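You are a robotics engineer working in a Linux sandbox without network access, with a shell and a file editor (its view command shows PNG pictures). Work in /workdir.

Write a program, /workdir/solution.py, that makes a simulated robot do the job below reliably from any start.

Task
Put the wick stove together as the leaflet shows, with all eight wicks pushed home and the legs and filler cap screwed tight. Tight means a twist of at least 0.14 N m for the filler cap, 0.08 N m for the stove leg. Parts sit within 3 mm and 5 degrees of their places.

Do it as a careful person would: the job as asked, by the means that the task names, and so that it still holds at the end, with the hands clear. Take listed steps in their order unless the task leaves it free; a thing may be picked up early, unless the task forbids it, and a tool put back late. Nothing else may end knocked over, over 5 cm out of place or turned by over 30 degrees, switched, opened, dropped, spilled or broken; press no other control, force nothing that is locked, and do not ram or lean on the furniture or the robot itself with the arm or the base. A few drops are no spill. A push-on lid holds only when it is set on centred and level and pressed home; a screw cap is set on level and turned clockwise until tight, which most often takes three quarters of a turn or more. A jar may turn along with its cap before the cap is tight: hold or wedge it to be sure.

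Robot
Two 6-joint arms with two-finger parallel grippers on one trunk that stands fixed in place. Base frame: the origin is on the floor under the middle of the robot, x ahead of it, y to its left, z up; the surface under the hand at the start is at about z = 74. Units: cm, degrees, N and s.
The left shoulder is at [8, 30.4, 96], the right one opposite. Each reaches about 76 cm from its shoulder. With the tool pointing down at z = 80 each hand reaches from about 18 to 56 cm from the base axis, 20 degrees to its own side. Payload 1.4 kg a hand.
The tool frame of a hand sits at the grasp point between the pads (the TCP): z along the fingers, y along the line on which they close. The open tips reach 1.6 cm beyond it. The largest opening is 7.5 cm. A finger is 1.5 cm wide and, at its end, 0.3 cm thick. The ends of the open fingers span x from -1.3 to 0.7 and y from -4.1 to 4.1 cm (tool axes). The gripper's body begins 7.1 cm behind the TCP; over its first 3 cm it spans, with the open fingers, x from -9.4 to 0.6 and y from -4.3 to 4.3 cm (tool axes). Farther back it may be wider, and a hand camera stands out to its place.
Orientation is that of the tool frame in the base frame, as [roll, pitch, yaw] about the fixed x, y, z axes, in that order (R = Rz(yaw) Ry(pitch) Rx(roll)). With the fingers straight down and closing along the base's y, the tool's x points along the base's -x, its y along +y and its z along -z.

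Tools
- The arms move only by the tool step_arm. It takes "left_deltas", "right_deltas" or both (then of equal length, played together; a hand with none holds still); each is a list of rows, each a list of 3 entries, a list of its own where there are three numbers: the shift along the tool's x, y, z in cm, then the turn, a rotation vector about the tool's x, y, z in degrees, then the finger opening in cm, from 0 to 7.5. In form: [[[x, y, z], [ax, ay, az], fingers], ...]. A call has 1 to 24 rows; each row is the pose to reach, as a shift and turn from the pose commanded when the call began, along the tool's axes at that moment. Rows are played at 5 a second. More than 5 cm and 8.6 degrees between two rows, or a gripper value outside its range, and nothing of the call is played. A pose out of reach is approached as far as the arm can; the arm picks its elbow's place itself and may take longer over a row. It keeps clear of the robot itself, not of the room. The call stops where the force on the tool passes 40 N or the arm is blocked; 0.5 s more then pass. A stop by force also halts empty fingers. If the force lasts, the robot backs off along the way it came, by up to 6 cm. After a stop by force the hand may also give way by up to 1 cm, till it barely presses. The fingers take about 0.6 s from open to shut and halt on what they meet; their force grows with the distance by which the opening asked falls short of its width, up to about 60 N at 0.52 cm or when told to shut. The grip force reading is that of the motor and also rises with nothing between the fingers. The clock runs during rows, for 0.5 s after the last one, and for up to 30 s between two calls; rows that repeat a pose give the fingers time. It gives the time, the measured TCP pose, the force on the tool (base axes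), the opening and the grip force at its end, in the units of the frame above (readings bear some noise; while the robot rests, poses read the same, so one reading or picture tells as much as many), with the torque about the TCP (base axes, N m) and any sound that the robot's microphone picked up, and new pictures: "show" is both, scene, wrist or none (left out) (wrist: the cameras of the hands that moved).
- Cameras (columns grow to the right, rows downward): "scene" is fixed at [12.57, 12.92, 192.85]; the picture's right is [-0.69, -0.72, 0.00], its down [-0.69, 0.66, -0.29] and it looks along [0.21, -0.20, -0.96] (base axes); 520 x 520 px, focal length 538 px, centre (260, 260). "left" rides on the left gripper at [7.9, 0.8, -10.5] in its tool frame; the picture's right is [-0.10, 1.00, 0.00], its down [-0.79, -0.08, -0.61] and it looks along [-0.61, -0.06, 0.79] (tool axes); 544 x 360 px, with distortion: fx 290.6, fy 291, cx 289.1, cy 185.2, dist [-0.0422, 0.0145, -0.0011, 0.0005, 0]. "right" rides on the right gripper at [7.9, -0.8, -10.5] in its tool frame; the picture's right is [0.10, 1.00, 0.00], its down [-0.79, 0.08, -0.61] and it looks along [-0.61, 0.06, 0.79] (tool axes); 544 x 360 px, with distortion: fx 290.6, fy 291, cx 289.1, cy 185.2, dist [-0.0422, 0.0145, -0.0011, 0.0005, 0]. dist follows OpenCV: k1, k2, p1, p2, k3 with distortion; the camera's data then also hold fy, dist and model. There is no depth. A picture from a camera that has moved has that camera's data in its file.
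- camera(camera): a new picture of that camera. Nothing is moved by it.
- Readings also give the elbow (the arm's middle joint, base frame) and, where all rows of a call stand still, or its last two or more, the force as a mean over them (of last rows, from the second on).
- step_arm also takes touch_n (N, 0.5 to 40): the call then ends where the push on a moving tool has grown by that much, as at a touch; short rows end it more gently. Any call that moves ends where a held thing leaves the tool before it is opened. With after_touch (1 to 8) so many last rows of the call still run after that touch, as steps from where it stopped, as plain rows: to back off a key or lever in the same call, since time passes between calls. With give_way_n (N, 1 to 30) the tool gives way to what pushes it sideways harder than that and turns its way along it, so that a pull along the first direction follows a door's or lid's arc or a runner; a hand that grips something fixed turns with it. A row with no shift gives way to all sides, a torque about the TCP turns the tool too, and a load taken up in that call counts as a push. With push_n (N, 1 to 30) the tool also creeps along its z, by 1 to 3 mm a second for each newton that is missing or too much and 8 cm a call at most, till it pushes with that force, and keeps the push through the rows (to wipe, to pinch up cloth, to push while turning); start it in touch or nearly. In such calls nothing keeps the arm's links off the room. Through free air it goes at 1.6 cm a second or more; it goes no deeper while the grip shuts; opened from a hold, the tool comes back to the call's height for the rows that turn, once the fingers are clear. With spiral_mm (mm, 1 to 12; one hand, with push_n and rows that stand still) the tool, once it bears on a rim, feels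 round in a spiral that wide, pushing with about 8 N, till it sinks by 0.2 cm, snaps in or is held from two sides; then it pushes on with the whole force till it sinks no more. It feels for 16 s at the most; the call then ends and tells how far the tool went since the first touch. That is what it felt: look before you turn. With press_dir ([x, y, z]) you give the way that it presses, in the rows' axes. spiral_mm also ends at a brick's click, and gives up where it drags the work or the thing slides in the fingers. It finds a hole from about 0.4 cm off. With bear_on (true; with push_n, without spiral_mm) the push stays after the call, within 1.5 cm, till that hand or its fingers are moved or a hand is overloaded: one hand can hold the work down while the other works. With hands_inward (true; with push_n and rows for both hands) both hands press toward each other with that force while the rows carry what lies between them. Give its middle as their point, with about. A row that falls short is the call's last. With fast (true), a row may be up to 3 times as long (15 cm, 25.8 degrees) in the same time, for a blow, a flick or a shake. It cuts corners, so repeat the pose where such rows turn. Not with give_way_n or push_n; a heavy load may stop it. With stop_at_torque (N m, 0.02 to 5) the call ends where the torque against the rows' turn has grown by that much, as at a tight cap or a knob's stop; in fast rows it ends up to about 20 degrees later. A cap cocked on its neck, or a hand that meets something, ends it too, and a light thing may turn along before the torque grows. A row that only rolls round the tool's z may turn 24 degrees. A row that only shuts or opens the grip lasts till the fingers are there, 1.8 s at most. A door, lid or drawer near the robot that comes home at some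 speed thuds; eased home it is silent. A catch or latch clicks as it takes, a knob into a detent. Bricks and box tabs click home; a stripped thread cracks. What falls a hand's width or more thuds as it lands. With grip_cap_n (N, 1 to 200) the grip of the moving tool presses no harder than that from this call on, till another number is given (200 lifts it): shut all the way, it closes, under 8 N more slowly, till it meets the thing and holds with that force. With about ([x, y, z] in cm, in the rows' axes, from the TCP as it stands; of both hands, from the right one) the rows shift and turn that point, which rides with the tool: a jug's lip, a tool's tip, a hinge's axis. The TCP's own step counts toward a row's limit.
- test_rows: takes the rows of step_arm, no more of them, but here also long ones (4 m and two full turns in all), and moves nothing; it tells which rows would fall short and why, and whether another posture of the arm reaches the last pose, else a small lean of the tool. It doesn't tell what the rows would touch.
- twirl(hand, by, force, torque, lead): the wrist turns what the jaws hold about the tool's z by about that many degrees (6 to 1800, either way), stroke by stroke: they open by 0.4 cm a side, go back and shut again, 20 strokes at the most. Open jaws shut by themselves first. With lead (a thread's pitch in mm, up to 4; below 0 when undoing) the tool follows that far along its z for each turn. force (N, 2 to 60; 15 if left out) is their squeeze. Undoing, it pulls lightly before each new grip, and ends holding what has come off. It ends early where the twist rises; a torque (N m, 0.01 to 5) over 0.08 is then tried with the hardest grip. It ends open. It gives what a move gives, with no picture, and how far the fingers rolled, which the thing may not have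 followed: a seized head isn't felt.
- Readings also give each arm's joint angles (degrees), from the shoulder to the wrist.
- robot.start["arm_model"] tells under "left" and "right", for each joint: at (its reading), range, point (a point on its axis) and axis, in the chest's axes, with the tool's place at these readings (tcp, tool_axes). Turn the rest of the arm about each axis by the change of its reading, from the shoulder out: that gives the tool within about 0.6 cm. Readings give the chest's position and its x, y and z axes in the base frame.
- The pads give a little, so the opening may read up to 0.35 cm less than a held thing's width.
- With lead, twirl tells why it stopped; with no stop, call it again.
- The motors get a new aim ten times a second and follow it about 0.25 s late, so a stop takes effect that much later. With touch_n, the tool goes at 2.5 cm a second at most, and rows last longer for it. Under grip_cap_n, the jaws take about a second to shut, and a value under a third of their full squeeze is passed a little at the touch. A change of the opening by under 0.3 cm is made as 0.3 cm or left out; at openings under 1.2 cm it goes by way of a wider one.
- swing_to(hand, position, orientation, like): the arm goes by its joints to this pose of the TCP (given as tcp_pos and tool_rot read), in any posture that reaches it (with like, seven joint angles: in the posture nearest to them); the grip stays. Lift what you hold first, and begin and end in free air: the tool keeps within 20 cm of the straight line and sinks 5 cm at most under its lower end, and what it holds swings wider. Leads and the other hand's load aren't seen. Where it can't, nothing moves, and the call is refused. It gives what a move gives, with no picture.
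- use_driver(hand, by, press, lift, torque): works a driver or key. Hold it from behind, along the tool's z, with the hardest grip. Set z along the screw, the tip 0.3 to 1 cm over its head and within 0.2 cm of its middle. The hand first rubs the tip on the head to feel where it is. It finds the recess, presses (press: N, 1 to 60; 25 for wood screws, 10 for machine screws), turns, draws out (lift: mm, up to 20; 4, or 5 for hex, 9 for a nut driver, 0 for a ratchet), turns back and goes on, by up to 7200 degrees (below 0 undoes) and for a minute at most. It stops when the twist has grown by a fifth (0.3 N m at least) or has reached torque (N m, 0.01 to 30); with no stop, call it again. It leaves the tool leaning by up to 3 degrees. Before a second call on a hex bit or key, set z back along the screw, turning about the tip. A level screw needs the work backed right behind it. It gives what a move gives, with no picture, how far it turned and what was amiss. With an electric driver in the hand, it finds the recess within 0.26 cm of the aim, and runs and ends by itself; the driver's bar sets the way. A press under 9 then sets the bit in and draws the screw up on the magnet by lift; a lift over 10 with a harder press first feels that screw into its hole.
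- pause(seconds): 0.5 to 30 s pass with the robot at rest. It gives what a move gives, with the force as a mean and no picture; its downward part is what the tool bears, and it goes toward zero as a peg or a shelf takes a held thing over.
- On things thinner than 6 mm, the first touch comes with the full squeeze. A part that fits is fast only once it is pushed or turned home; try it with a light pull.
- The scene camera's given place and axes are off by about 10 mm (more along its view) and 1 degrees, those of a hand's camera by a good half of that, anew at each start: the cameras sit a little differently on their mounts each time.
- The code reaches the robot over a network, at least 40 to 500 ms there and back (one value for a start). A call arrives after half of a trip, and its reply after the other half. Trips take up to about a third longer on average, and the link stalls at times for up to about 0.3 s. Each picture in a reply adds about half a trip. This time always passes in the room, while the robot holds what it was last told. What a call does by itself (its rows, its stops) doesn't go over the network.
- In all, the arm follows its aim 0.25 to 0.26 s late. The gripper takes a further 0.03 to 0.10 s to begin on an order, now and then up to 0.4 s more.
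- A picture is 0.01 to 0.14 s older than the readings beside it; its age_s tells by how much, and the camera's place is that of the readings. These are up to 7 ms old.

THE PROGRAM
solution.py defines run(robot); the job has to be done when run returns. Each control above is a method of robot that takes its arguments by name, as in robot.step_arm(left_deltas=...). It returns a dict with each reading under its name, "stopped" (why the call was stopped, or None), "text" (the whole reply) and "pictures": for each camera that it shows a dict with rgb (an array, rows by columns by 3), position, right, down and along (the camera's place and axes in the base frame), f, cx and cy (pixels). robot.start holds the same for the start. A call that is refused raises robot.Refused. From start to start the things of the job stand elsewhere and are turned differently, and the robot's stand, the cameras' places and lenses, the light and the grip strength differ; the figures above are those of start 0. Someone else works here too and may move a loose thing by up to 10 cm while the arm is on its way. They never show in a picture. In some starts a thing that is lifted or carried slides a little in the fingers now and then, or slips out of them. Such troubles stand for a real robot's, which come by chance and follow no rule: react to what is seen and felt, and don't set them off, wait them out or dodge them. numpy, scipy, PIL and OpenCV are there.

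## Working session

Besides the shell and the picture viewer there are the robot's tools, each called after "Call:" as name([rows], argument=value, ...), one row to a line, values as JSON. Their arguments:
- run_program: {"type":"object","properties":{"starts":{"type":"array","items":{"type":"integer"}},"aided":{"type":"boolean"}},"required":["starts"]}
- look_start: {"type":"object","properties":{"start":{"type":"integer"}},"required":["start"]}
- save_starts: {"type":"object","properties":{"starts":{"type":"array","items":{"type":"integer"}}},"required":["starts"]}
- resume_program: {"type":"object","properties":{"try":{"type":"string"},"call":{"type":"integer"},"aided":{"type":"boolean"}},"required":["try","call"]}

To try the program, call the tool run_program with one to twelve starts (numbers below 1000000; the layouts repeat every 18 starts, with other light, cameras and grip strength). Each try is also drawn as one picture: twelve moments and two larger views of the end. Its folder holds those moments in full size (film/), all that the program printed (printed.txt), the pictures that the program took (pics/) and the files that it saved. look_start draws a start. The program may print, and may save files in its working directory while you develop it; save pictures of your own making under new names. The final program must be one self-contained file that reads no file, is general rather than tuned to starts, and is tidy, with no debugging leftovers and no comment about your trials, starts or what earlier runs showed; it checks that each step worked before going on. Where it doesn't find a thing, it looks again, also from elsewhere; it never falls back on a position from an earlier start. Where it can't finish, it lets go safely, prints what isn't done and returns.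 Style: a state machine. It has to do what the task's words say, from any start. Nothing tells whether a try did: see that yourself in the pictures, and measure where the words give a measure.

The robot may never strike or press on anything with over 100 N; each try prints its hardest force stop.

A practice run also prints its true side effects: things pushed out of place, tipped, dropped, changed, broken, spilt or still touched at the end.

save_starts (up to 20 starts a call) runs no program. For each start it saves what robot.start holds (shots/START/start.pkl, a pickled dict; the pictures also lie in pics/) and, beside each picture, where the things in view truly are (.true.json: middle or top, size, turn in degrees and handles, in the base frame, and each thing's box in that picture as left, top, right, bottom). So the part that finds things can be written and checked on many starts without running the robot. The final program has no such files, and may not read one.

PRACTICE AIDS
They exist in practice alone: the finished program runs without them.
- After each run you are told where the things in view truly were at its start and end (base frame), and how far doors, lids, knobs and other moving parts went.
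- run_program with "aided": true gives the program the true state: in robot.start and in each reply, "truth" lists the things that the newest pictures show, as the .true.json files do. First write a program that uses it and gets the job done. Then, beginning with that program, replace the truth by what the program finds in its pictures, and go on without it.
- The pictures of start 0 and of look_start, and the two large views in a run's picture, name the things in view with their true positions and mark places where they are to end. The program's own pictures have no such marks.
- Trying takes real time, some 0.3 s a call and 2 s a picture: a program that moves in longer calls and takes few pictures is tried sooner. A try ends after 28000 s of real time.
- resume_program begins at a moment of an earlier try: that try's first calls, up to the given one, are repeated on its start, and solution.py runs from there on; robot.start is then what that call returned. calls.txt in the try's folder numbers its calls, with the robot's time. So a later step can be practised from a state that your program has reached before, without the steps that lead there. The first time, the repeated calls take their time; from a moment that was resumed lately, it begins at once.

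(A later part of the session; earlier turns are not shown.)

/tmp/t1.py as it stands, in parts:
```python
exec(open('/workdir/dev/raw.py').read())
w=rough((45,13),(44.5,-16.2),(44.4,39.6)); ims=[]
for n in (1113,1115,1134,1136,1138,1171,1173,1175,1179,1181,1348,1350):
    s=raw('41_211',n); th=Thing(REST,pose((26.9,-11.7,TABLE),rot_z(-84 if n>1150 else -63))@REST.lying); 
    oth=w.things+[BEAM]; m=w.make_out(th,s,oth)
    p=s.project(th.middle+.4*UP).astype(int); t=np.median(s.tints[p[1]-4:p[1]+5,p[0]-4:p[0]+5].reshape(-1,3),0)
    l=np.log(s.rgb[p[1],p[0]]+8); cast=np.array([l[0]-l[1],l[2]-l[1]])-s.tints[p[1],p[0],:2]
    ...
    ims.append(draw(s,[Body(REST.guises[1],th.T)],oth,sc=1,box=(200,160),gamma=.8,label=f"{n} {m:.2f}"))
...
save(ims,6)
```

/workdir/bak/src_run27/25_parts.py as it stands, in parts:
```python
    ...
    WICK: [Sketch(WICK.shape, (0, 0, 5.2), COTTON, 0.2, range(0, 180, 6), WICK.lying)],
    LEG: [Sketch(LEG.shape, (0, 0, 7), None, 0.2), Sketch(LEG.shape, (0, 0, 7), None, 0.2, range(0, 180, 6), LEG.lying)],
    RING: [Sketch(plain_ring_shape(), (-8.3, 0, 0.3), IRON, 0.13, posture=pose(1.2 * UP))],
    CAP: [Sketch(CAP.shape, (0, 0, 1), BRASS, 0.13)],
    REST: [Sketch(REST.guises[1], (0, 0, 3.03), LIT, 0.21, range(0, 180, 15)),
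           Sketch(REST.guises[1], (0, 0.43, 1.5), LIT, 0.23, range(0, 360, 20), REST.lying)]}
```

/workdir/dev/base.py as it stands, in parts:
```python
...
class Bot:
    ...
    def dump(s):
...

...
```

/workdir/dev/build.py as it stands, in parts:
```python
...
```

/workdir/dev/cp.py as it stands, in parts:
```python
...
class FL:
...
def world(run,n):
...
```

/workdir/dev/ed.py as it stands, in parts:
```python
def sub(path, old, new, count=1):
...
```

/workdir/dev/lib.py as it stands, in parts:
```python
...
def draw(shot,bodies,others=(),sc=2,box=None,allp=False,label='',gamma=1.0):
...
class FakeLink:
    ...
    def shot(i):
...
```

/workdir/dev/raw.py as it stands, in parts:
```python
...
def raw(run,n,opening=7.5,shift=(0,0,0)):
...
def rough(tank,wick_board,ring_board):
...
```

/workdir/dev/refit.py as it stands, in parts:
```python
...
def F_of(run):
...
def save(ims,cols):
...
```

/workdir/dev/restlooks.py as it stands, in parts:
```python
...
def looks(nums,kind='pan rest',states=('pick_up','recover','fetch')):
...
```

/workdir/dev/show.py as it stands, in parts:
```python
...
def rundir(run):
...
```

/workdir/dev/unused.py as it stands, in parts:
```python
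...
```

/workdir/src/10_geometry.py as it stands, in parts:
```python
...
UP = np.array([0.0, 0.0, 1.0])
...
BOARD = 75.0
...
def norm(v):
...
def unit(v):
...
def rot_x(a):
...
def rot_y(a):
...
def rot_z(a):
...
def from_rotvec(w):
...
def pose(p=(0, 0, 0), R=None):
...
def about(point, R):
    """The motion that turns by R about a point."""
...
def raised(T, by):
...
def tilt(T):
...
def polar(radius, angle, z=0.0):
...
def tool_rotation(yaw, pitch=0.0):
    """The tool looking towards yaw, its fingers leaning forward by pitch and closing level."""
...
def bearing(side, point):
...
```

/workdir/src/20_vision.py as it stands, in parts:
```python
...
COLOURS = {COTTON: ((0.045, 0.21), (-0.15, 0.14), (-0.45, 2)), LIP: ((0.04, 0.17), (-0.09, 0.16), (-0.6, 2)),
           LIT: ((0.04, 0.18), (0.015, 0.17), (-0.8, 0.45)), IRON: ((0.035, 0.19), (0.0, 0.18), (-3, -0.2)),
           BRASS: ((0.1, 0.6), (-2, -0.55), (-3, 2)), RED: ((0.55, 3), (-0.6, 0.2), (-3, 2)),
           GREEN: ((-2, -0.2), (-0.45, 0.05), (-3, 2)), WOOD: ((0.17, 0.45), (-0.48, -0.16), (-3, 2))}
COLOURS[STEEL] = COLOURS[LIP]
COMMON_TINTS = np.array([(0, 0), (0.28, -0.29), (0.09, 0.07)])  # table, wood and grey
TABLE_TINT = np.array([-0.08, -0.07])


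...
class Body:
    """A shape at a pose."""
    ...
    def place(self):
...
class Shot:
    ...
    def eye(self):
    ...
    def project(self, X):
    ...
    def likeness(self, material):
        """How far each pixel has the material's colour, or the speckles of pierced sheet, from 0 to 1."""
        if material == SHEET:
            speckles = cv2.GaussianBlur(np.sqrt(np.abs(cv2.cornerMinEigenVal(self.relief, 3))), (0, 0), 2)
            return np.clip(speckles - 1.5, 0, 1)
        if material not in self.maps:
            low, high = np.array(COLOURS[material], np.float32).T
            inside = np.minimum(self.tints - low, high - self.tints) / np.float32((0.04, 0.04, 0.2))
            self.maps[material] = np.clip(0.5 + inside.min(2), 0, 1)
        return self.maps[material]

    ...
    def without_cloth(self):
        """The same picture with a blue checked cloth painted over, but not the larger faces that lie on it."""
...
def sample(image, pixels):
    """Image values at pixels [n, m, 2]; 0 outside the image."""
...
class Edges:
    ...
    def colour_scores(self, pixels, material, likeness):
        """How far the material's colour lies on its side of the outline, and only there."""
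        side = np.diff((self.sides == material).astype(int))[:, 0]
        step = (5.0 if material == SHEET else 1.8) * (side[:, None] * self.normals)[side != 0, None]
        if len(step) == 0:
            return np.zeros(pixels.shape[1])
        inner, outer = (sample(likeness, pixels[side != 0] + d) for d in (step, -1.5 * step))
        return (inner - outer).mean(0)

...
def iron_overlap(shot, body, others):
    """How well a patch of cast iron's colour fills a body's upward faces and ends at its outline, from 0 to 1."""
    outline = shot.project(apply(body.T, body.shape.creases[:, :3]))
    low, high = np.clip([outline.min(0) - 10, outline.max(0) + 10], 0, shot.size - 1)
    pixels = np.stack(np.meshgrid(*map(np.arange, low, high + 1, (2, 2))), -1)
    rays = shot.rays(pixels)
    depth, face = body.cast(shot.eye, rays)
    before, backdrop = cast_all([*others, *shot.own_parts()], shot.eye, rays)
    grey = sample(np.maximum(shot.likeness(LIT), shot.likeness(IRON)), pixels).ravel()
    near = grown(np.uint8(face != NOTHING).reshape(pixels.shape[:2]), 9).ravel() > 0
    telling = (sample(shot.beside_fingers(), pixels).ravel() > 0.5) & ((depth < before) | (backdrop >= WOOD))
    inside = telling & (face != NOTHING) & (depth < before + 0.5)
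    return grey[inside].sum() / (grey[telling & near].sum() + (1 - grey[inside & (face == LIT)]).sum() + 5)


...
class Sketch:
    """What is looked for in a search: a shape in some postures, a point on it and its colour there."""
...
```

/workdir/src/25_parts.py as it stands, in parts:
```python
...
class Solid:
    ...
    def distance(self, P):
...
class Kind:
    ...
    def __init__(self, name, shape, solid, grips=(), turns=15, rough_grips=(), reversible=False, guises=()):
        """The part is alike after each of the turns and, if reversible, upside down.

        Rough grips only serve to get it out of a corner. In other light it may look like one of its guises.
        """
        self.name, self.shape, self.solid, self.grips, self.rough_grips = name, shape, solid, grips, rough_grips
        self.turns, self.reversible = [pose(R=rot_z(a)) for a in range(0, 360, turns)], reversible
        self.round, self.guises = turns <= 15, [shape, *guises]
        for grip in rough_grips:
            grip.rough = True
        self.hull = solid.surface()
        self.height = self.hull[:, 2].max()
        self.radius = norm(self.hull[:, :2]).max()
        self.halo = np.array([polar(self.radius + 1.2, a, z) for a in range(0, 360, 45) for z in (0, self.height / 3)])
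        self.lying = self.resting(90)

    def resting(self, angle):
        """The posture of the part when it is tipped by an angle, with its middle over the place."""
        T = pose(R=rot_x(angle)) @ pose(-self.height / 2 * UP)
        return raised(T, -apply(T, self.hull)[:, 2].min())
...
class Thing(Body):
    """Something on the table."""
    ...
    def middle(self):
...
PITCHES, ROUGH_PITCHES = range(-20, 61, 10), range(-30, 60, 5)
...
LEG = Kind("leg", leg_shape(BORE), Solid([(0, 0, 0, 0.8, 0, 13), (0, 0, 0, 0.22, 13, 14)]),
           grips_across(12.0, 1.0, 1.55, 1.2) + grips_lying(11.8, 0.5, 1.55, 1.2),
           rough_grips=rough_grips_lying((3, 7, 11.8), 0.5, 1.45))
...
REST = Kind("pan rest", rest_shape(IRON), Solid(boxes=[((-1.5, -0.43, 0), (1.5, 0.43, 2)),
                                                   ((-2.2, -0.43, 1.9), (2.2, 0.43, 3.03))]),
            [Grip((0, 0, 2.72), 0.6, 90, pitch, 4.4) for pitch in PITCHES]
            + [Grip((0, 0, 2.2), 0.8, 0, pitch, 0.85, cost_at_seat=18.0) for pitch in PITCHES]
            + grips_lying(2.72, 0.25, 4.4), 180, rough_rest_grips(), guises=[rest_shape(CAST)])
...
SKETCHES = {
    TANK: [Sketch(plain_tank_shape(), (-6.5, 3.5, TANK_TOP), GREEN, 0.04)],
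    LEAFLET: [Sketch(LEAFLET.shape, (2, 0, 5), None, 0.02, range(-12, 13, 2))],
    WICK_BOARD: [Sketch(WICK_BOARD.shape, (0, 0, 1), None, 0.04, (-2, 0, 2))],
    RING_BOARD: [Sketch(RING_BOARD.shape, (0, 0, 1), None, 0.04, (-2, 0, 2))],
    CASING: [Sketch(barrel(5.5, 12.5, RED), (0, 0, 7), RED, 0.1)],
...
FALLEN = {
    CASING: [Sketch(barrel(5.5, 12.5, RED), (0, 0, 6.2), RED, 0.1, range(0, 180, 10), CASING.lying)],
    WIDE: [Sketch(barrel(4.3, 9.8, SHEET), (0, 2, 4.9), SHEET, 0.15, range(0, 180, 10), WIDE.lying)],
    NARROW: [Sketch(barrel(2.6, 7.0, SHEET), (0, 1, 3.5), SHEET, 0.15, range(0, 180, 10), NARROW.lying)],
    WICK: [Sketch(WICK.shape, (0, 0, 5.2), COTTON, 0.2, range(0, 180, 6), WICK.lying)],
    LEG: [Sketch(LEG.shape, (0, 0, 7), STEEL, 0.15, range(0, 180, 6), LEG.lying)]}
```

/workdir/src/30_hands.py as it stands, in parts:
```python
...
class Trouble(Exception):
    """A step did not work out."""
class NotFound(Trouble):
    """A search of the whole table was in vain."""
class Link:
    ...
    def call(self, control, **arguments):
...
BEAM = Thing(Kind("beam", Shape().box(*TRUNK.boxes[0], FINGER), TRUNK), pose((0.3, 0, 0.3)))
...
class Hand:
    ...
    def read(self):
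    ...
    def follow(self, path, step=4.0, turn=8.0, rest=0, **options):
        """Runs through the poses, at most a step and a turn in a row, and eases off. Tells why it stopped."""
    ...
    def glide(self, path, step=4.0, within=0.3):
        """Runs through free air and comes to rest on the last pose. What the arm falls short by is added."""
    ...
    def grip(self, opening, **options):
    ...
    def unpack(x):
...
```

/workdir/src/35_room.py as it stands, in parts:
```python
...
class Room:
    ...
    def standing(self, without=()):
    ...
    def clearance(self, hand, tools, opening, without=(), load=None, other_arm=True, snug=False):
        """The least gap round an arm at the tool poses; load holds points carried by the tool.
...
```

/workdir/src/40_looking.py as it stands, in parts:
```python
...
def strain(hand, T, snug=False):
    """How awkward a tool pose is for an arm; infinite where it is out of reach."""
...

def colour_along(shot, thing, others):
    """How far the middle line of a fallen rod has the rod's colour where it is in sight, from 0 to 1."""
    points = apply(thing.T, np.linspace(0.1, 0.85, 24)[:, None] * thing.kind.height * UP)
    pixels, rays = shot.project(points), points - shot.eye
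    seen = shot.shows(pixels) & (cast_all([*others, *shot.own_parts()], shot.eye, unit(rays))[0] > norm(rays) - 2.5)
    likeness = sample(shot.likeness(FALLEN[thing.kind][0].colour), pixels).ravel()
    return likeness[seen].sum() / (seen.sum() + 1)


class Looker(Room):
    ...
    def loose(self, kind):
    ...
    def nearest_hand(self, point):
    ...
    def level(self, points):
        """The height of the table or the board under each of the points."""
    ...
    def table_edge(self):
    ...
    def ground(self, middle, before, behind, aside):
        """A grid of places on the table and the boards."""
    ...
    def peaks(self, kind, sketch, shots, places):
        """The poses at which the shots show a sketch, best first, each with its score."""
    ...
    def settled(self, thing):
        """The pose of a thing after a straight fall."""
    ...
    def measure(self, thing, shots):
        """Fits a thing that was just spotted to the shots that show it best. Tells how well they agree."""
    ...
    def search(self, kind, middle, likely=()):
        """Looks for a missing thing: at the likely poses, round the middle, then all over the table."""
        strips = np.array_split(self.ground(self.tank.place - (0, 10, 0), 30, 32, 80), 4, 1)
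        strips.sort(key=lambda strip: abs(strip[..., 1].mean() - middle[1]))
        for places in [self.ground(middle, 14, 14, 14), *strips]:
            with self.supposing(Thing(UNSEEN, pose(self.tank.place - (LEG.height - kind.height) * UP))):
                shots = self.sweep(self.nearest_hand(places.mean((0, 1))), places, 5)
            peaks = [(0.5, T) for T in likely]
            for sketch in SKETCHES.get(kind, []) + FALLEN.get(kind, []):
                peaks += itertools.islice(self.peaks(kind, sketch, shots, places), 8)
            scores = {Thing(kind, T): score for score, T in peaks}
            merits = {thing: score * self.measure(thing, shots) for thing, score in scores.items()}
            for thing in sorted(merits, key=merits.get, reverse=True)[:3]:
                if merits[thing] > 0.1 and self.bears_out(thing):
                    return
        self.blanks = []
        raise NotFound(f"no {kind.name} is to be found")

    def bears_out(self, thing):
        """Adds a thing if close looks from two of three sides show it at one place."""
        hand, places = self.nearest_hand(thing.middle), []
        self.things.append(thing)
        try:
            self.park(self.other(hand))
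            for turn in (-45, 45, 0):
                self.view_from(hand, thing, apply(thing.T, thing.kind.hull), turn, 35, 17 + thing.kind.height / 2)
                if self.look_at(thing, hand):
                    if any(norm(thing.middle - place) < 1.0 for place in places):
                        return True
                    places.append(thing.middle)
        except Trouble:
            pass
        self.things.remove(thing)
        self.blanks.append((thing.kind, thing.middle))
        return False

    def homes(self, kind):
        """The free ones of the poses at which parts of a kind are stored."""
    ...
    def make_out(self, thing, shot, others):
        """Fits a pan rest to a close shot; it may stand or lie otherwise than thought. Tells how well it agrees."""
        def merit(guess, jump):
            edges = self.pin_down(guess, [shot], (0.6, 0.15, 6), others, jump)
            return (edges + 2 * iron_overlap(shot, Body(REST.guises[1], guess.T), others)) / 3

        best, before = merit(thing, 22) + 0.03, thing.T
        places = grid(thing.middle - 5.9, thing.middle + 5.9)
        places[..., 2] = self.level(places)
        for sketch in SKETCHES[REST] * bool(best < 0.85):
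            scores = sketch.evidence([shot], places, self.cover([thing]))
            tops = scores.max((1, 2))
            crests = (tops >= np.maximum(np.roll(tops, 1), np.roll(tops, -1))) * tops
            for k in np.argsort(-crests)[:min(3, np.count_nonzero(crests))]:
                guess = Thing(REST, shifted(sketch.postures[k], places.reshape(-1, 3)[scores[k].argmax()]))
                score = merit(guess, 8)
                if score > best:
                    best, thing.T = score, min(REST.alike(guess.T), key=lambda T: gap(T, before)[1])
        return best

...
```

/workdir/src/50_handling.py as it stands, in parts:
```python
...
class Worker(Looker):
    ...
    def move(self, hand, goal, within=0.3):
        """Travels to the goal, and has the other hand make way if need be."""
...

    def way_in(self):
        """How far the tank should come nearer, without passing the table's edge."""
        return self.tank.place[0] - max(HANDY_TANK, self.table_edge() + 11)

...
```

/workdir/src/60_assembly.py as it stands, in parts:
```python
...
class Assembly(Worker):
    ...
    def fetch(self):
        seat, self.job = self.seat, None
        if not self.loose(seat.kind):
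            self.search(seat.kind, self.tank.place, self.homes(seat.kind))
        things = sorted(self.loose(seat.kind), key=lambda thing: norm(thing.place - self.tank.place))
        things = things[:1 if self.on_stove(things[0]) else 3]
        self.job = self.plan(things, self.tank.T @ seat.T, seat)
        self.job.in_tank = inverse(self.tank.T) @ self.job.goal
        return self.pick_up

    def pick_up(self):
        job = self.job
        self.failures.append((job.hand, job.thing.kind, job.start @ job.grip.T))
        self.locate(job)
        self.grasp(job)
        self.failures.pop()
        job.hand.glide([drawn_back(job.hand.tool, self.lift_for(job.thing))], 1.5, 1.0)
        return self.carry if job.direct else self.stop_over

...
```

View /tmp/a.png

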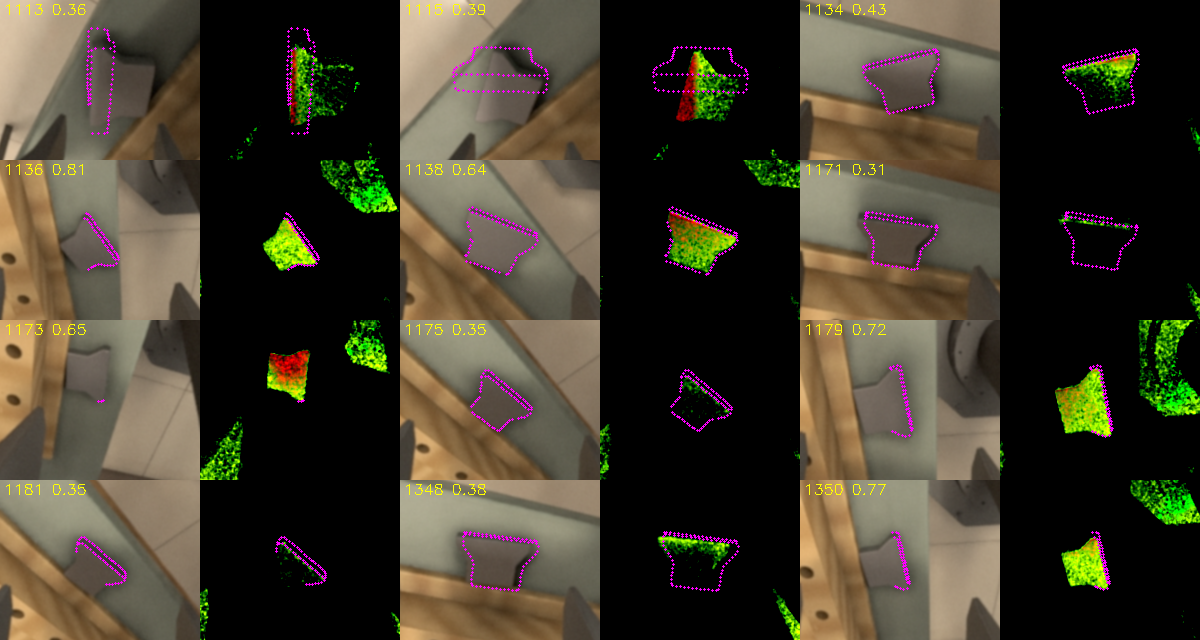

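```bash
cd /workdir && cat dev/restlooks.py; head -12 dev/fits.py; cat dev/ed.py; cat > /tmp/t2.py <<'E'
exec(open('/workdir/dev/raw.py').read())
ims=[]
def box(s,c):
    low, high = np.array(c, np.float32).T
    return np.clip(0.5 + (np.minimum(s.tints - low, high - s.tints) / np.float32((0.04, 0.04, 0.2))).min(2), 0, 1)
for run,P,ns in (('41_209',(62.3,-22,76.8),(965,988,990,992)),('41_211',(26.9,-11.7,74.8),(1113,1171,1175,1181))):
  for n in ns:
    s=raw(run,n); p=s.project(np.array(P)).astype(int)
    W=box(s,((0.1,0.27),(-0.14,0.05),(-3,-0.25))); W2=box(s,((0.1,0.33),(-0.24,0.05),(-3,-0.55)))
    m=np.dstack([np.maximum(s.likeness(LIT),s.likeness(IRON)),W,W2])*255
    for im in (s.rgb,m):
        im=cv2.copyMakeBorder(np.uint8(np.clip(im,0,255)),150,150,150,150,0); ims.append(im[p[1]+50:p[1]+250,p[0]:p[0]+300,::-1])
    if run=='41_209':
        t=s.tints[max(0,p[1]-50):p[1]+50,p[0]-70:p[0]+70].reshape(-1,3); d=t[:,2]<-0.6; print(n,np.percentile(t[d],(15,50,85),0).round(2).tolist(),np.percentile(t[~d],(15,50,85),0).round(2).tolist())
cv2.imwrite('/tmp/a.png',np.vstack([np.hstack(ims[i:i+4]) for i in range(0,len(ims),4)]))
E
python3 /tmp/t2.py | sed -E 's/([0-9]\.[0-9]{2})[0-9]+/\1/g'
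```

```text
# LOOKS: close single looks at rests: (run, idx, shot, believed T, others)
exec(open('/workdir/dev/cp.py').read())
def looks(nums,kind='pan rest',states=('pick_up','recover','fetch')):
    out=[];seen=set()
    for run,idx,state,n in logged(nums,kind):
        F=F_of(run)[idx]
        key=(run,str([s[0] for s in F['shots']]))
        if state in states and len(F['shots'])==1 and key not in seen:
            seen.add(key); out.append((run,idx))
    return out
# fits.py run cols scale WxH idx... : draws logged fits -> /tmp/a.png
exec(open('/workdir/dev/lib.py').read())
from show import rundir
def shapes():
    d={('kind',k.name):k.shape for k in globals().values() if isinstance(k,Kind) and k.shape}
    d.update({('finger',s):f for s,f in FINGER_SHAPES.items()}); d['palm',0]=PALM
    d.update({('sketch',k.name+str(i)):x.shape for k in COUNTS|SKETCHES for i,x in enumerate(SKETCHES.get(k,[])+FALLEN.get(k,[])) if x.shape is not k.shape}); return d
def picture(run,call):
    F=sorted(glob.glob(rundir(run)+'/pics/*.png'),key=lambda f:int(os.path.basename(f).split('_')[0])); f=F[call[2]-NP[run]][:-4]
    p=json.load(open(f+'.json')); p['rgb']=cv2.imread(f+'.png')[...,::-1]; return p
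def unpack(run,F):
    SH=shapes(); B=lambda L:[Body(SH[n],T.copy()) for n,T in L if n in SH]; shots=[]
def sub(path, old, new, count=1):
    path='/workdir/src/'+path if '/' not in path else path
    s=open(path).read(); assert s.count(old)>=1, (path, old[:60]); open(path,'w').write(s.replace(old,new,count))
def between(path, a, b, new):
    path='/workdir/src/'+path if '/' not in path else path
    s=open(path).read(); i=s.index(a); j=s.index(b,i) if b else len(s); open(path,'w').write(s[:i]+new+s[j:])
965 [[0.24, -0.18, -0.76], [0.25, -0.16, -0.7], [0.26, -0.14, -0.68]] [[0.26, -0.35, -0.42], [0.3, -0.31, -0.19], [0.33, -0.28, 0.01]]
988 [[0.25, -0.2, -0.74], [0.26, -0.16, -0.65], [0.27, -0.14, -0.63]] [[0.26, -0.35, -0.18], [0.28, -0.31, -0.01], [0.31, -0.27, 0.14]]
990 [[0.21, -0.25, -0.79], [0.27, -0.2, -0.73], [0.29, -0.09, -0.64]] [[0.26, -0.34, -0.29], [0.29, -0.3, -0.12], [0.33, -0.28, -0.01]]
992 [[0.26, -0.24, -0.76], [0.27, -0.18, -0.73], [0.28, -0.17, -0.7]] [[0.26, -0.36, -0.26], [0.29, -0.31, -0.02], [0.32, -0.28, 0.13]]
```

View /tmp/a.png

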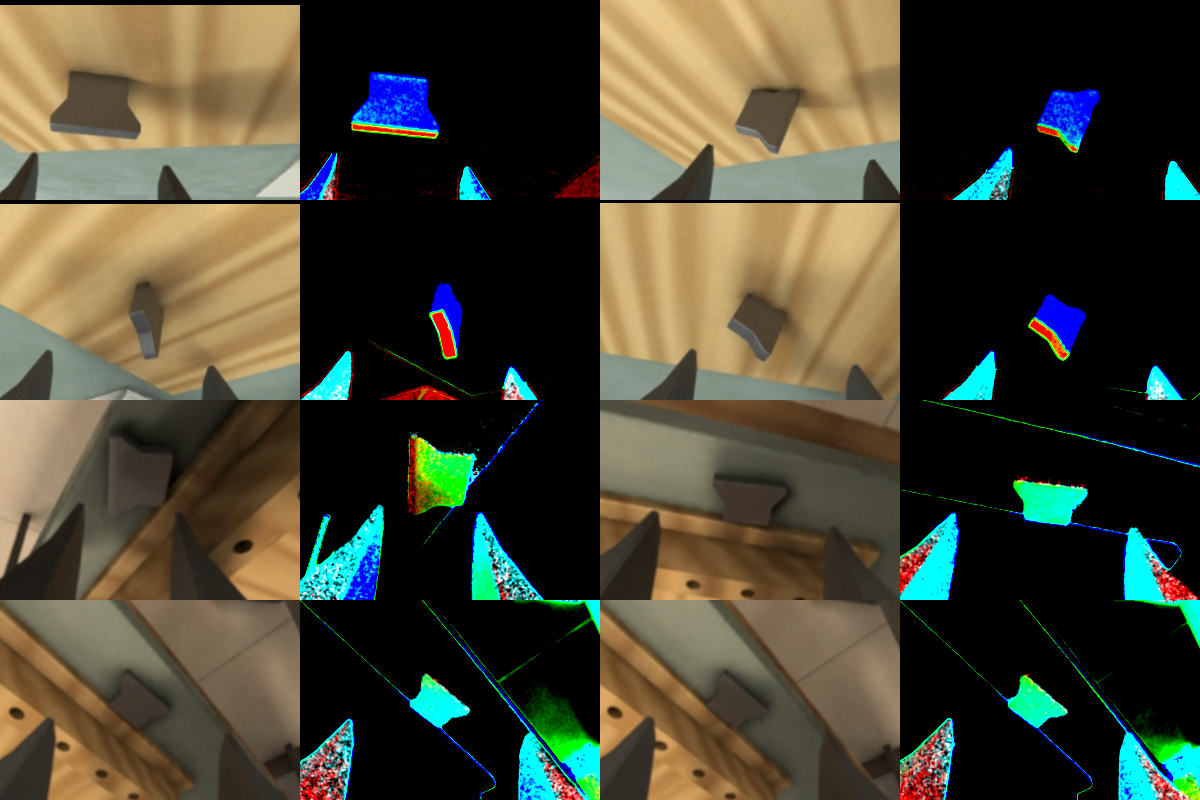

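```bash
cd /workdir && cat > dev/t_make2.py <<'E'
# t_make2.py tag part parts runs.. : make_out on logged looks -> /tmp/mk_tag_part.pkl
exec(open('/workdir/dev/restlooks.py').read())
import time
def wof(run,call):
    return world(run,max([k for k in (int(f[:-4]) for f in os.listdir(rundir(run)+'/cp')) if k<=call]))
tag,part,parts=sys.argv[1],int(sys.argv[2]),int(sys.argv[3])
L=looks(list(map(int,sys.argv[4:]))); res={}; t0=time.time()
runs=sorted({r for r,_ in L})[part::parts]
for run,idx in L:
    if run not in runs: continue
    shots,b0,b1,oth=unpack(run,F_of(run)[idx]); s=shots[0]; w=wof(run,s.call[0])
    if not b0: continue
    thing=Thing(REST,b0[0].T); w.things=[t for t in w.things if t.kind is not REST or norm(t.middle-thing.middle)>5]+[thing]
    m=w.make_out(thing,s,oth); res[run,idx]=(m,thing.T)
pickle.dump(res,open(f'/tmp/mk_{tag}_{part}.pkl','wb')); print(len(res),time.time()-t0)
E
head -8 dev/lib.py
(OMP_NUM_THREADS=1 python3 dev/t_make2.py old 0 1 34 35 36 37 38 > /tmp/old.txt 2>&1 &) ; sleep 8
cat > /tmp/e.py <<'E'
exec(open('/workdir/dev/ed.py').read())
sub('20_vision.py','''COLOURS[STEEL] = COLOURS[LIP]
''','''COLOURS[STEEL] = COLOURS[LIP]
MIRRORING_WOOD = ((0.1, 0.27), (-0.14, 0.05), (-3, -0.25)), ((0.1, 0.33), (-0.23, 0.05), (-3, -0.55))
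COLOURS[CAST] = (COLOURS[LIT], COLOURS[IRON], *MIRRORING_WOOD)
''')
sub('20_vision.py','''            low, high = np.array(COLOURS[material], np.float32).T
            inside = np.minimum(self.tints - low, high - self.tints) / np.float32((0.04, 0.04, 0.2))
            self.maps[material] = np.clip(0.5 + inside.min(2), 0, 1)
''','''            ranges = np.float32(COLOURS[material]).reshape(-1, 1, 1, 3, 2)
            inside = np.minimum(self.tints - ranges[..., 0], ranges[..., 1] - self.tints)
            shares = np.clip(0.5 + (inside / np.float32((0.04, 0.04, 0.2))).min(-1), 0, 1)
            self.maps[material] = np.minimum(shares.sum(0), 1)
''')
sub('20_vision.py','''        side = np.diff((self.sides == material).astype(int))[:, 0]''','''        side = np.diff(np.isin(self.sides, (LIT, IRON) if material == CAST else material).astype(int))[:, 0]''')
sub('20_vision.py','''sample(np.maximum(shot.likeness(LIT), shot.likeness(IRON)), pixels)''','''sample(shot.likeness(CAST), pixels)''')
sub('25_parts.py','''range(0, 180, 6), LEG.lying)]}''','''range(0, 180, 6), LEG.lying)],
    REST: [Sketch(REST.guises[1], (0, 0.43, 1.5), CAST, 0.23, range(0, 360, 20), REST.lying),
           Sketch(REST.guises[1], (-1.5, 0, 1.2), LIT, 0.21, range(0, 360, 15), REST.resting(rot_y(74))),
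           Sketch(REST.guises[1], (0, 0, 0), LIT, 0.21, range(0, 180, 15), REST.resting(rot_y(180)))]}''')
sub('25_parts.py','''self.resting(90)

    def resting(self, angle):
        """The posture of the part when it is tipped by an angle, with its middle over the place."""
        T = pose(R=rot_x(angle)) @ pose(-self.height / 2 * UP)''','''self.resting(rot_x(90))

    def resting(self, R):
        """The posture of the part when it is tipped by a rotation, with its middle over the place."""
        T = pose(R=R) @ pose(-self.height / 2 * UP)''')
sub('40_looking.py','''def colour_along(''','''def on_edge(thing):
    """Whether a thing is a pan rest that stands on its end or its head."""
    return thing.kind is REST and tilt(thing.T) > 45 and abs(thing.T[2, 1]) < 0.5


def colour_along(''')
sub('40_looking.py','''Body(REST.guises[1], guess.T), others)) / 3
''','''Body(REST.guises[1], guess.T), others)) / 3 - 0.08 * on_edge(guess)
''')
sub('40_looking.py','''in SKETCHES[REST] * bool(best < 0.85):''','''in itertools.takewhile(lambda _: best < 0.85, SKETCHES[REST] + FALLEN[REST]):''')
E
python3 /tmp/e.py; grep -n "resting(" src/*.py; grep -n "def surface" -A14 src/25_parts.py; python3 dev/build.py; python3 /tmp/t1.py
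```

```text
import glob,pickle,sys,os,time,json
exec(open('/workdir/dev/tag.py').read())
for f in sorted(glob.glob('/workdir/src/*.py')): exec(compile(tagged(open(f).read()),f,'exec'))
sys.path.insert(0,'/workdir/dev')
from show import load, tile
np.set_printoptions(precision=2,suppress=True,linewidth=200)
def start_of(s): return pickle.load(open(f'/workdir/shots/{s}/start.pkl','rb'))
def read_pose(r,h): return pose(r[h+'_tcp_pos'],Rotation.from_euler('xyz',r[h+'_tool_rot'],degrees=True).as_matrix())
src/25_parts.py:163:        self.lying = self.resting(rot_x(90))
src/25_parts.py:165:    def resting(self, R):
src/25_parts.py:303:           Sketch(REST.guises[1], (-1.5, 0, 1.2), LIT, 0.21, range(0, 360, 15), REST.resting(rot_y(74))),
src/25_parts.py:304:           Sketch(REST.guises[1], (0, 0, 0), LIT, 0.21, range(0, 180, 15), REST.resting(rot_y(180)))]}
112:    def surface(self):
113-        """Points all over the outside."""
114-        points = []
115-        for x, y, _, outer, foot, top in self.tubes:
116-            angles = np.linspace(0, 360, 4 * int(min(outer + 1, 8)), endpoint=False)
117-            points += [polar(outer, a, z) + (x, y, 0) for a in angles
118-                       for z in np.linspace(foot, top, 2 + int((top - foot) / 2.5))]
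119-        for low, high in self.boxes:
120-            points += list(itertools.product(*zip(low, high)))
121-        return np.array(points)
122-
123-
124-class Grip:
125-    """A way to hold a part: the tool's pose in the part's frame, and how wide the part is there."""
126-
2647 lines
1113 0.68 ov 0.82 [ 0.15 -0.02 -0.42] cast [-0.02 -0.13] [ 25.3 -10.6  74.9] 105
1115 0.60 ov 0.61 [ 0.15 -0.01 -0.36] cast [-0.02 -0.13] [ 25.7 -10.7  74.8] 105
1134 0.85 ov 0.93 [ 0.16 -0.02 -0.67] cast [-0.02 -0.13] [ 25.8 -12.5  75.1] 96
1136 0.84 ov 0.88 [ 0.13  0.02 -0.41] cast [-0.02 -0.13] [ 27.8 -12.5  74.5] 90
1138 0.86 ov 0.89 [ 0.14  0.01 -0.23] cast [-0.02 -0.13] [ 26.7 -12.6  75. ] 95
1171 0.79 ov 0.83 [ 0.2  -0.06 -0.6 ] cast [-0.02 -0.13] [ 26.9 -11.9  75.1] 107
1173 0.67 ov 0.54 [ 0.12  0.02 -0.14] cast [-0.02 -0.13] [ 29.2 -11.4  74.4] 93
1175 0.92 ov 0.93 [ 0.17 -0.04 -0.65] cast [-0.02 -0.13] [ 27.8 -12.3  75. ] 97
1179 0.79 ov 0.84 [ 0.13  0.01 -0.26] cast [-0.02 -0.13] [ 28.4 -11.8  75.4] 90
1181 0.87 ov 0.86 [ 0.17 -0.03 -0.58] cast [-0.02 -0.13] [ 28.1 -12.2  74.5] 90
1348 0.77 ov 0.75 [ 0.18 -0.04 -0.69] cast [-0.02 -0.13] [ 26.5 -11.7  75.3] 105
1350 0.78 ov 0.76 [ 0.12  0.02 -0.39] cast [-0.02 -0.13] [ 28.7 -12.1  74.5] 90
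```

```bash
cd /workdir && cat > /tmp/t3.py <<'E'
exec(open('/workdir/dev/raw.py').read())
w=rough((49,8),(54.5,-21.2),(54.4,35.5)); ims=[]
shots=[raw('41_209',n,1.3).without_cloth() for n in (977,979,981,983,985)]
places=w.ground(np.array([60,-22,75.]),14,14,14)
for sk in SKETCHES[REST]+FALLEN[REST]:
    t=time.time(); P=list(itertools.islice(w.peaks(REST,sk,shots,places),8)); t=time.time()-t
    for sc,T in P:
        th=Thing(REST,T); m=w.measure(th,shots); print(f"{t:.1f}s {sc:.2f} {m:.2f}",th.middle.round(1),round(tilt(th.T)),on_edge(th))
for n in (988,990,992,994,996,998):
  for P in (REST.lying,np.eye(4)):
    s=raw('41_209',n); th=Thing(REST,pose((62.3,-22,BOARD),rot_z(72))@P); t=time.time()
    oth=w.things+[BEAM]; m=w.make_out(th,s,oth)
    print(n,f"{time.time()-t:.1f}s {m:.2f} ov {iron_overlap(s,Body(REST.guises[1],th.T),oth):.2f}",th.middle.round(1),round(tilt(th.T)),on_edge(th))
    ims.append(draw(s,[Body(REST.guises[1],th.T)],oth,sc=1,box=(200,160),gamma=.8,label=f"{n} {m:.2f}"))
save(ims,6)
E
python3 /tmp/t3.py; cat /tmp/old.txt
```

```text
1.2s 0.45 0.42 [ 64.3 -20.4  76.5] 0 False
1.2s 0.28 0.53 [ 53.4 -36.2  76. ] 39 False
1.2s 0.24 0.38 [ 64.7 -19.7  76.5] 0 False
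1.4s 0.32 0.28 [ 65.4 -20.9  75.4] 90 False
1.6s 0.38 0.68 [ 63.9 -20.6  77. ] 72 True
1.6s 0.31 0.43 [ 54.2 -35.1  75.8] 74 True
1.6s 0.25 0.51 [ 52.3 -34.3  76.4] 71 True
0.9s 0.46 0.38 [ 64.4 -19.9  76.5] 180 True
0.9s 0.32 0.57 [ 53.6 -36.8  76.1] 158 True
0.9s 0.28 0.39 [ 64.5 -19.8  76.5] 180 True
988 6.3s 0.85 ov 0.98 [ 63.3 -21.3  77.3] 72 True
988 6.0s 0.86 ov 0.98 [ 63.3 -21.3  77.3] 72 True
990 6.2s 0.83 ov 0.95 [ 63.1 -21.3  77.1] 75 True
990 0.4s 0.86 ov 0.92 [ 62.7 -21.5  77.6] 12 False
992 5.6s 0.89 ov 0.98 [ 63.6 -21.2  77.3] 72 True
992 5.8s 0.89 ov 0.98 [ 63.6 -21.2  77.3] 72 True
994 6.2s 0.88 ov 0.97 [ 63.8 -21.1  77.2] 72 True
994 5.7s 0.87 ov 0.97 [ 63.8 -21.1  77.2] 72 True
996 7.4s 0.66 ov 0.73 [ 63.8 -20.8  76.6] 0 False
996 7.1s 0.67 ov 0.74 [ 64.2 -19.6  76.9] 13 False
998 5.9s 0.88 ov 0.98 [ 63.6 -21.3  77.3] 72 True
998 6.2s 0.89 ov 0.98 [ 63.6 -21.3  77.3] 72 True
```

View /tmp/a.png

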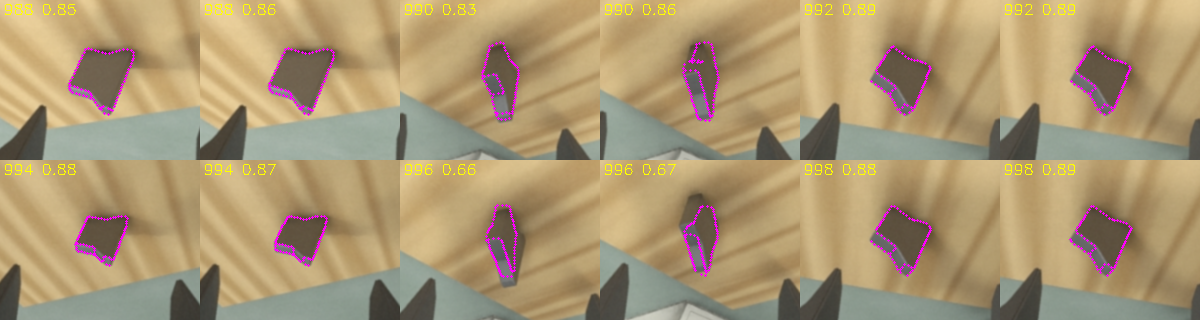

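```bash
cd /workdir && sed -n 126,203p src/30_hands.py; grep -n "def clearance" -A32 src/35_room.py; grep -n "def travel" -A14 src/35_room.py; grep -n "def tool_rotation" -A5 src/10_geometry.py
```

```text
    def send(self, aims, **options):
        rows = []
        for aim in aims:
            delta = inverse(self.aim) @ aim
            rows.append([delta[:3, 3].tolist(), to_rotvec(delta).tolist(), float(min(self.asked, WIDEST))])
        reply = self.link.call("step_arm", **{self.side + "_deltas": rows}, **options)
        if not reply["stopped"]:
            self.aim = aims[-1]
        elif "row's line" in reply["stopped"]:
            row = int(re.search(r"\d+", reply["stopped"])[0])
            begin, end = ([self.aim] + aims)[row - 1:row + 1]
            self.aim = min([begin] + line(begin, end, 0.05), key=lambda T: gap(T, self.read)[0])
        else:
            self.aim = self.read
        if self.load:
            self.load.T = self.tool @ self.hold
        return reply["stopped"]

    def follow(self, path, step=4.0, turn=8.0, rest=0, **options):
        """Runs through the poses, at most a step and a turn in a row, and eases off. Tells why it stopped."""
        fine = [self.aim]
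        for T in path:
            fine += line(fine[-1], self.reading_for(T), step / 8, turn / 4)
        aims = [self.aim]
        for here, ahead in zip(fine[1:], fine[2:]):
            distance, angle = gap(aims[-1], ahead)
            if distance > min(step, 1.2 + 0.35 * gap(aims[-1], fine[-1])[0]) or angle > turn:
                aims.append(here)
        aims = aims[1:] + [fine[-1]] * (1 + rest)
        for first in range(0, len(aims), 24):
            stopped = self.send(aims[first:first + 24], **options)
            if stopped:
                return stopped
        return None

    def settle(self, T, size=0.25, step=2.0):
        """Shakes the joints' friction off with a level wiggle that dies away on the pose."""
        aim, way = self.reading_for(T), polar(size, bearing(self.side, T[:3, 3]) + 40)
        approach = line(self.aim, aim, step)[:-1]
        return self.send(approach + [shifted(aim, share * way) for share in (1, -0.8, 0.55, -0.3, 0.1, 0)])

    def rub(self, T, radius):
        """Goes once round a level circle about the pose, and ends on the pose."""
        aim = self.reading_for(T)
        self.send([shifted(aim, polar(radius, angle)) for angle in range(0, 451, 30)] + [aim, aim])

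    def glide(self, path, step=4.0, within=0.3):
        """Runs through free air and comes to rest on the last pose. What the arm falls short by is added."""
        stopped, added = self.follow(path, step, rest=1), np.eye(4)
        for attempt in range(3):
            self.check_load()
            distance, angle = gap(self.tool, path[-1])
            if not stopped and distance < within and angle < 6 * within:
                return
            if distance > 0.7 * norm(added[:3, 3]) > 0.5:
                self.aim, stopped = self.aim @ added, "blocked"
                self.relax()
            elif attempt or distance > 1:
                self.aim, added = self.read, inverse(self.read) @ self.aim
            if stopped or distance > 3 or angle > 8:
                self.aim = self.read
                raise Trouble(f"the {self.side} arm was held up")
            stopped = self.settle(path[-1])

    def relax(self):
        """Aims at where the tool is, so that it presses on nothing."""
        self.follow([self.tool])

    def grip(self, opening, **options):
        self.asked = float(np.clip(opening, 0, WIDEST))
        self.send([self.aim], **options)
        return self.opening

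    def check_load(self):
        if self.load and self.opening < 0.5 * self.held_width:
            thing, self.load = self.load, None
            thing.lost = True
            raise Trouble(f"the {thing.kind.name} slipped out of the fingers")
82:    def clearance(self, hand, tools, opening, without=(), load=None, other_arm=True, snug=False):
83-        """The least gap round an arm at the tool poses; load holds points carried by the tool.
84-
85-        The hand and forearm need a wider berth than the fingers, unless the fit may be snug.
86-        """
87-        balls = np.stack([arm_balls(hand.side, T, opening) for T in tools])
88-        balls[:, 2 * len(FINGER_BALLS):, 3] += -0.4 if snug else 0.6
89-        if load is not None:
90-            carried = np.stack([np.c_[apply(T, load), np.zeros(len(load))] for T in tools])
91-            balls = np.concatenate([carried, balls], 1)
92-        points, radii = balls[..., :3].reshape(-1, 3), balls[..., 3].ravel()
93-        least = (self.distance(points, self.standing(without), 9.0) - radii).min()
94-        least = min(least, *(trunk_gap(T) for T in tools))
95-        if other_arm:
96-            other = self.other(hand)
97-            least = min(least, arms_apart(balls, arm_balls(other.side, other.tool, other.opening)) - 2.0)
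98-        return least
99-
100-    def route(self, hand, goal, patience=0):
101-        """Tool poses that lead through free air to the goal, or None. With patience, narrow ways are tried too."""
102-        load = None if hand.load is None else apply(hand.hold, hand.load.kind.hull)
103-        opening, ends = max(hand.opening, hand.asked), [hand.tool, goal]
104-        tight = [self.clearance(hand, [T], opening, load=load) for T in ends]
105-        floor = min(TABLE + 12, *(T[2, 3] - 1 for T in ends))
106-
107-        def free(stops, share=1.0):
108-            for q in joint_path(stops)[::2]:
109-                T = hand.pose_for(q)
110-                need = min([BERTH] + [c - 0.15 + 0.2 * gap(T, E)[0] for c, E in zip(tight, ends)])
111-                if T[2, 3] < floor or self.clearance(hand, [T], opening, load=load) < min(need, share * need):
112-                    return False
113-            return True
114-
163:    def travel(self, hand, goal, within=0.3, path=None):
164-        path = path or self.route(hand, goal, 1200)
165-        if path is None:
166-            raise Trouble(f"the {hand.side} hand has no free way")
167-        hand.glide(path, 3.0 if hand.load else 4.0, within)
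168-
169-
170-def arms_apart(A, B):
171-    A, B = A.reshape(-1, 4), B.reshape(-1, 4)
172-    A, B = A[A[:, 3] > 0.3], B[B[:, 3] > 0.3]
173-    return (cdist(A[:, :3], B[:, :3]) - A[:, 3:] - B[:, 3]).min()
133:def tool_rotation(yaw, pitch=0.0):
134-    """The tool looking towards yaw, its fingers leaning forward by pitch and closing level."""
135-    return rot_z(yaw) @ rot_y(-pitch) @ FINGERS_DOWN
136-
137-
138-# ---------------------------------------------------------------------------------------------
```

```bash
cd /workdir && cat > /tmp/e.py <<'E'
exec(open('/workdir/dev/ed.py').read())
sub('40_looking.py','''        """Adds a thing if close looks from two of three sides show it at one place."""
        hand, places = self.nearest_hand(thing.middle), []''','''        """Adds a thing if close looks from two of three sides show it alike at one place."""
        hand, looks = self.nearest_hand(thing.middle), []''')
sub('40_looking.py','''                    if any(norm(thing.middle - place) < 1.0 for place in places):
                        return True
                    places.append(thing.middle)''','''                    if any(norm(thing.middle - t.middle) < 1.0 and on_edge(thing) == on_edge(t) for t in looks):
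                        return True
                    looks.append(copy.copy(thing))''')
sub('40_looking.py','''                if merits[thing] > 0.1 and self.bears_out(thing):
                    return
        self.blanks = []
        raise NotFound(f"no {kind.name} is to be found")
''','''                if merits[thing] > 0.1 and self.bears_out(thing):
                    return thing
        self.blanks = []
        raise NotFound(f"no {kind.name} is to be found")

    def find_again(self, thing):
        self.things.remove(thing)
        return self.search(thing.kind, thing.middle, [thing.T, self.settled(thing), *self.homes(thing.kind)])
''')
sub('60_assembly.py','''            self.things.remove(thing)
            self.search(thing.kind, thing.middle, [thing.T, self.settled(thing), *self.homes(thing.kind)])
''','''            self.find_again(thing)
''')
sub('60_assembly.py','''        things = sorted(self.loose(seat.kind)''','''        if any(map(on_edge, self.loose(seat.kind))):
            return self.lay_flat
        things = sorted(self.loose(seat.kind)''')
sub('60_assembly.py','''    def pick_up(self):''','''    def lay_flat(self):
        """Tips over a pan rest that has come to stand on its edge, if a second look shows it so."""
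        thing = next(filter(on_edge, self.things))
        self.things.remove(thing)
        if not self.bears_out(thing):
            raise Trouble("the pan rest is not where it was")
        if on_edge(thing):
            self.tip_over(thing)
            if on_edge(self.find_again(thing)):
                raise Trouble("the pan rest does not lie down")
        return self.fetch

    def pick_up(self):''')
sub('50_handling.py','''    def way_in(self):''','''    def tip_over(self, thing):
        """Pushes a pan rest over with the shut fingers, to the side where it has room."""
        foot, options = np.array([*thing.middle[:2], self.level(thing.middle)]), []
        for way in np.outer((1, -1), unit(thing.T[:3, 1] * (1, 1, 0))):
            fallen = about(foot + 0.4 * way, from_rotvec(90 * np.cross(UP, way))) @ thing.T
            bed = np.array([foot + 2.6 * way + polar(r, a, 0.8) for r in (2, 4) for a in range(0, 360, 30)])
            unfit = np.mean((self.distance(bed, self.standing([thing])) < 0.5) | (self.level(bed) != foot[2])
                            | (bed[:, 0] < self.table_edge() + 2))
            for hand, turn, pitch in itertools.product(self.hands, range(-60, 61, 20), PITCHES):
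                R = tool_rotation(bearing(hand.side, foot) + turn, pitch)
                start, end = (pose(thing.middle + 0.5 * UP + d * way - 1.6 * R[:, 2], R) for d in (-2.5, 1.0))
                price = max(strain(hand, T) for T in (raised(start, 2.5), start, end)) + abs(pitch) / 20 + 30 * unfit
                if price < np.inf and min(self.clearance(hand, [start], 0, other_arm=False),
                                          self.clearance(hand, [end], 0, [thing], other_arm=False)) > 0.4:
                    options.append((price, hand, start, end, fallen))
        if not options:
            raise Trouble("no hand can tip the pan rest over")
        _, hand, start, end, fallen = min(options, key=lambda option: option[0])
        hand.grip(0)
        self.move(hand, raised(start, 2.5))
        hand.glide([start, end], 0.6, 0.5)
        thing.T = fallen
        hand.follow([raised(end, 4.0)], 1.5)

    def way_in(self):''')
E
python3 /tmp/e.py; python3 dev/build.py; python3 dev/unused.py; cat /tmp/old.txt; (OMP_NUM_THREADS=1 python3 dev/t_make2.py new 0 1 34 35 36 37 38 > /tmp/new.txt 2>&1 &); cat dev/x4.py | cut -c1-220 | tail -50; cat dev/starts.txt | cut -c1-600
```

```text
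2688 lines
        try: r=f(self)
        except Trouble as e: note('!! TROUBLE',e); checkpoint(self,'trouble',True); raise
        except Exception: note('!! TROUBLE EXC',traceback.format_exc()); raise
        if name=='inspect': note('   TRUE',true_offset(self))
        if name=='start':
            for t in self.things:
                if t.kind is not WICK: note('THING',t.kind.name,t.middle,round(tilt(t.T)),round(heading(t.T[:3,0])))
        return r
    g.__name__=name; setattr(Assembly,name,g)
for n in [n for n,f in vars(Assembly).items() if callable(f) and f.__code__.co_argcount==1 and n not in('open_seats','sits_right','divert')]: _state(n)
_plan=Worker.plan
def _p(self,*a,**k):
    t=time.time(); p=_plan(self,*a,**k); note('   PLAN',p.thing.kind.name,p.thing.place,'%.0fs'%(time.time()-t),p.hand.side,p.grip.tag,p.grip.width,round(p.price,1),'' if p.direct else p.goal[:3,3]); return p
Worker.plan=_p
_bring=Worker.pose_to_bring
def _b(self,*a):
    r=_bring(self,*a); note('   OFF',np.array(r[1])); return r
Worker.pose_to_bring=_b
_offset=offset
def offset(*a):
    r=_offset(*a)
    if sys._getframe(1).f_code.co_name=='sits_right': note('   INSPECT',np.array(r))
    return r
_screw=Worker.screw
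def _s(self,*a):
    r=_screw(self,*a); note('   SCREWED',round(r)); return r
Worker.screw=_s
_push=Worker.push_home
def _ph(*a):
    r=_push(*a); note('   PUSHED',round(r,2)); return r
Worker.push_home=staticmethod(_ph)
_steer=Worker.steer
def _st(self,*a):
    note('   PECK'); return _steer(self,*a)
Worker.steer=_st
_vant=Looker.vantage
def _v(self,hand,thing,T,change):
    V=_vant(self,hand,thing,T,change)
    if gap(V,T)[0]>.01: note('   VANTAGE',np.array(gap(V,T)).round())
    return V
Looker.vantage=_v
def body(robot):
    link=Link(robot)
    if 'RESUME' in globals():
        w=restore(RESUME,link); fresh=leaflet_seats()
        for a,b in zip(w.seats,fresh): b.thing=a.thing
        w.seats=fresh; w.work(w.choose)
    else:
        w=Assembly(link); w.seats=[x for x in w.seats if x.kind not in globals().get('SKIP',())]; w.work(w.start)
run=dev_run(body)
STARTS={31.24: 0, 29.34: 1, 29.52: 2, 29.64: 3, 30.32: 4, 29.09: 5, 31.6: 6, 31.97: 7, 29.46: 8, 27.34: 9, 26.87: 10, 28.59: 11, 29.81: 12, 27.52: 13, 26.62: 14, 26.2: 15, 26.1: 16, 30.76: 17}
```

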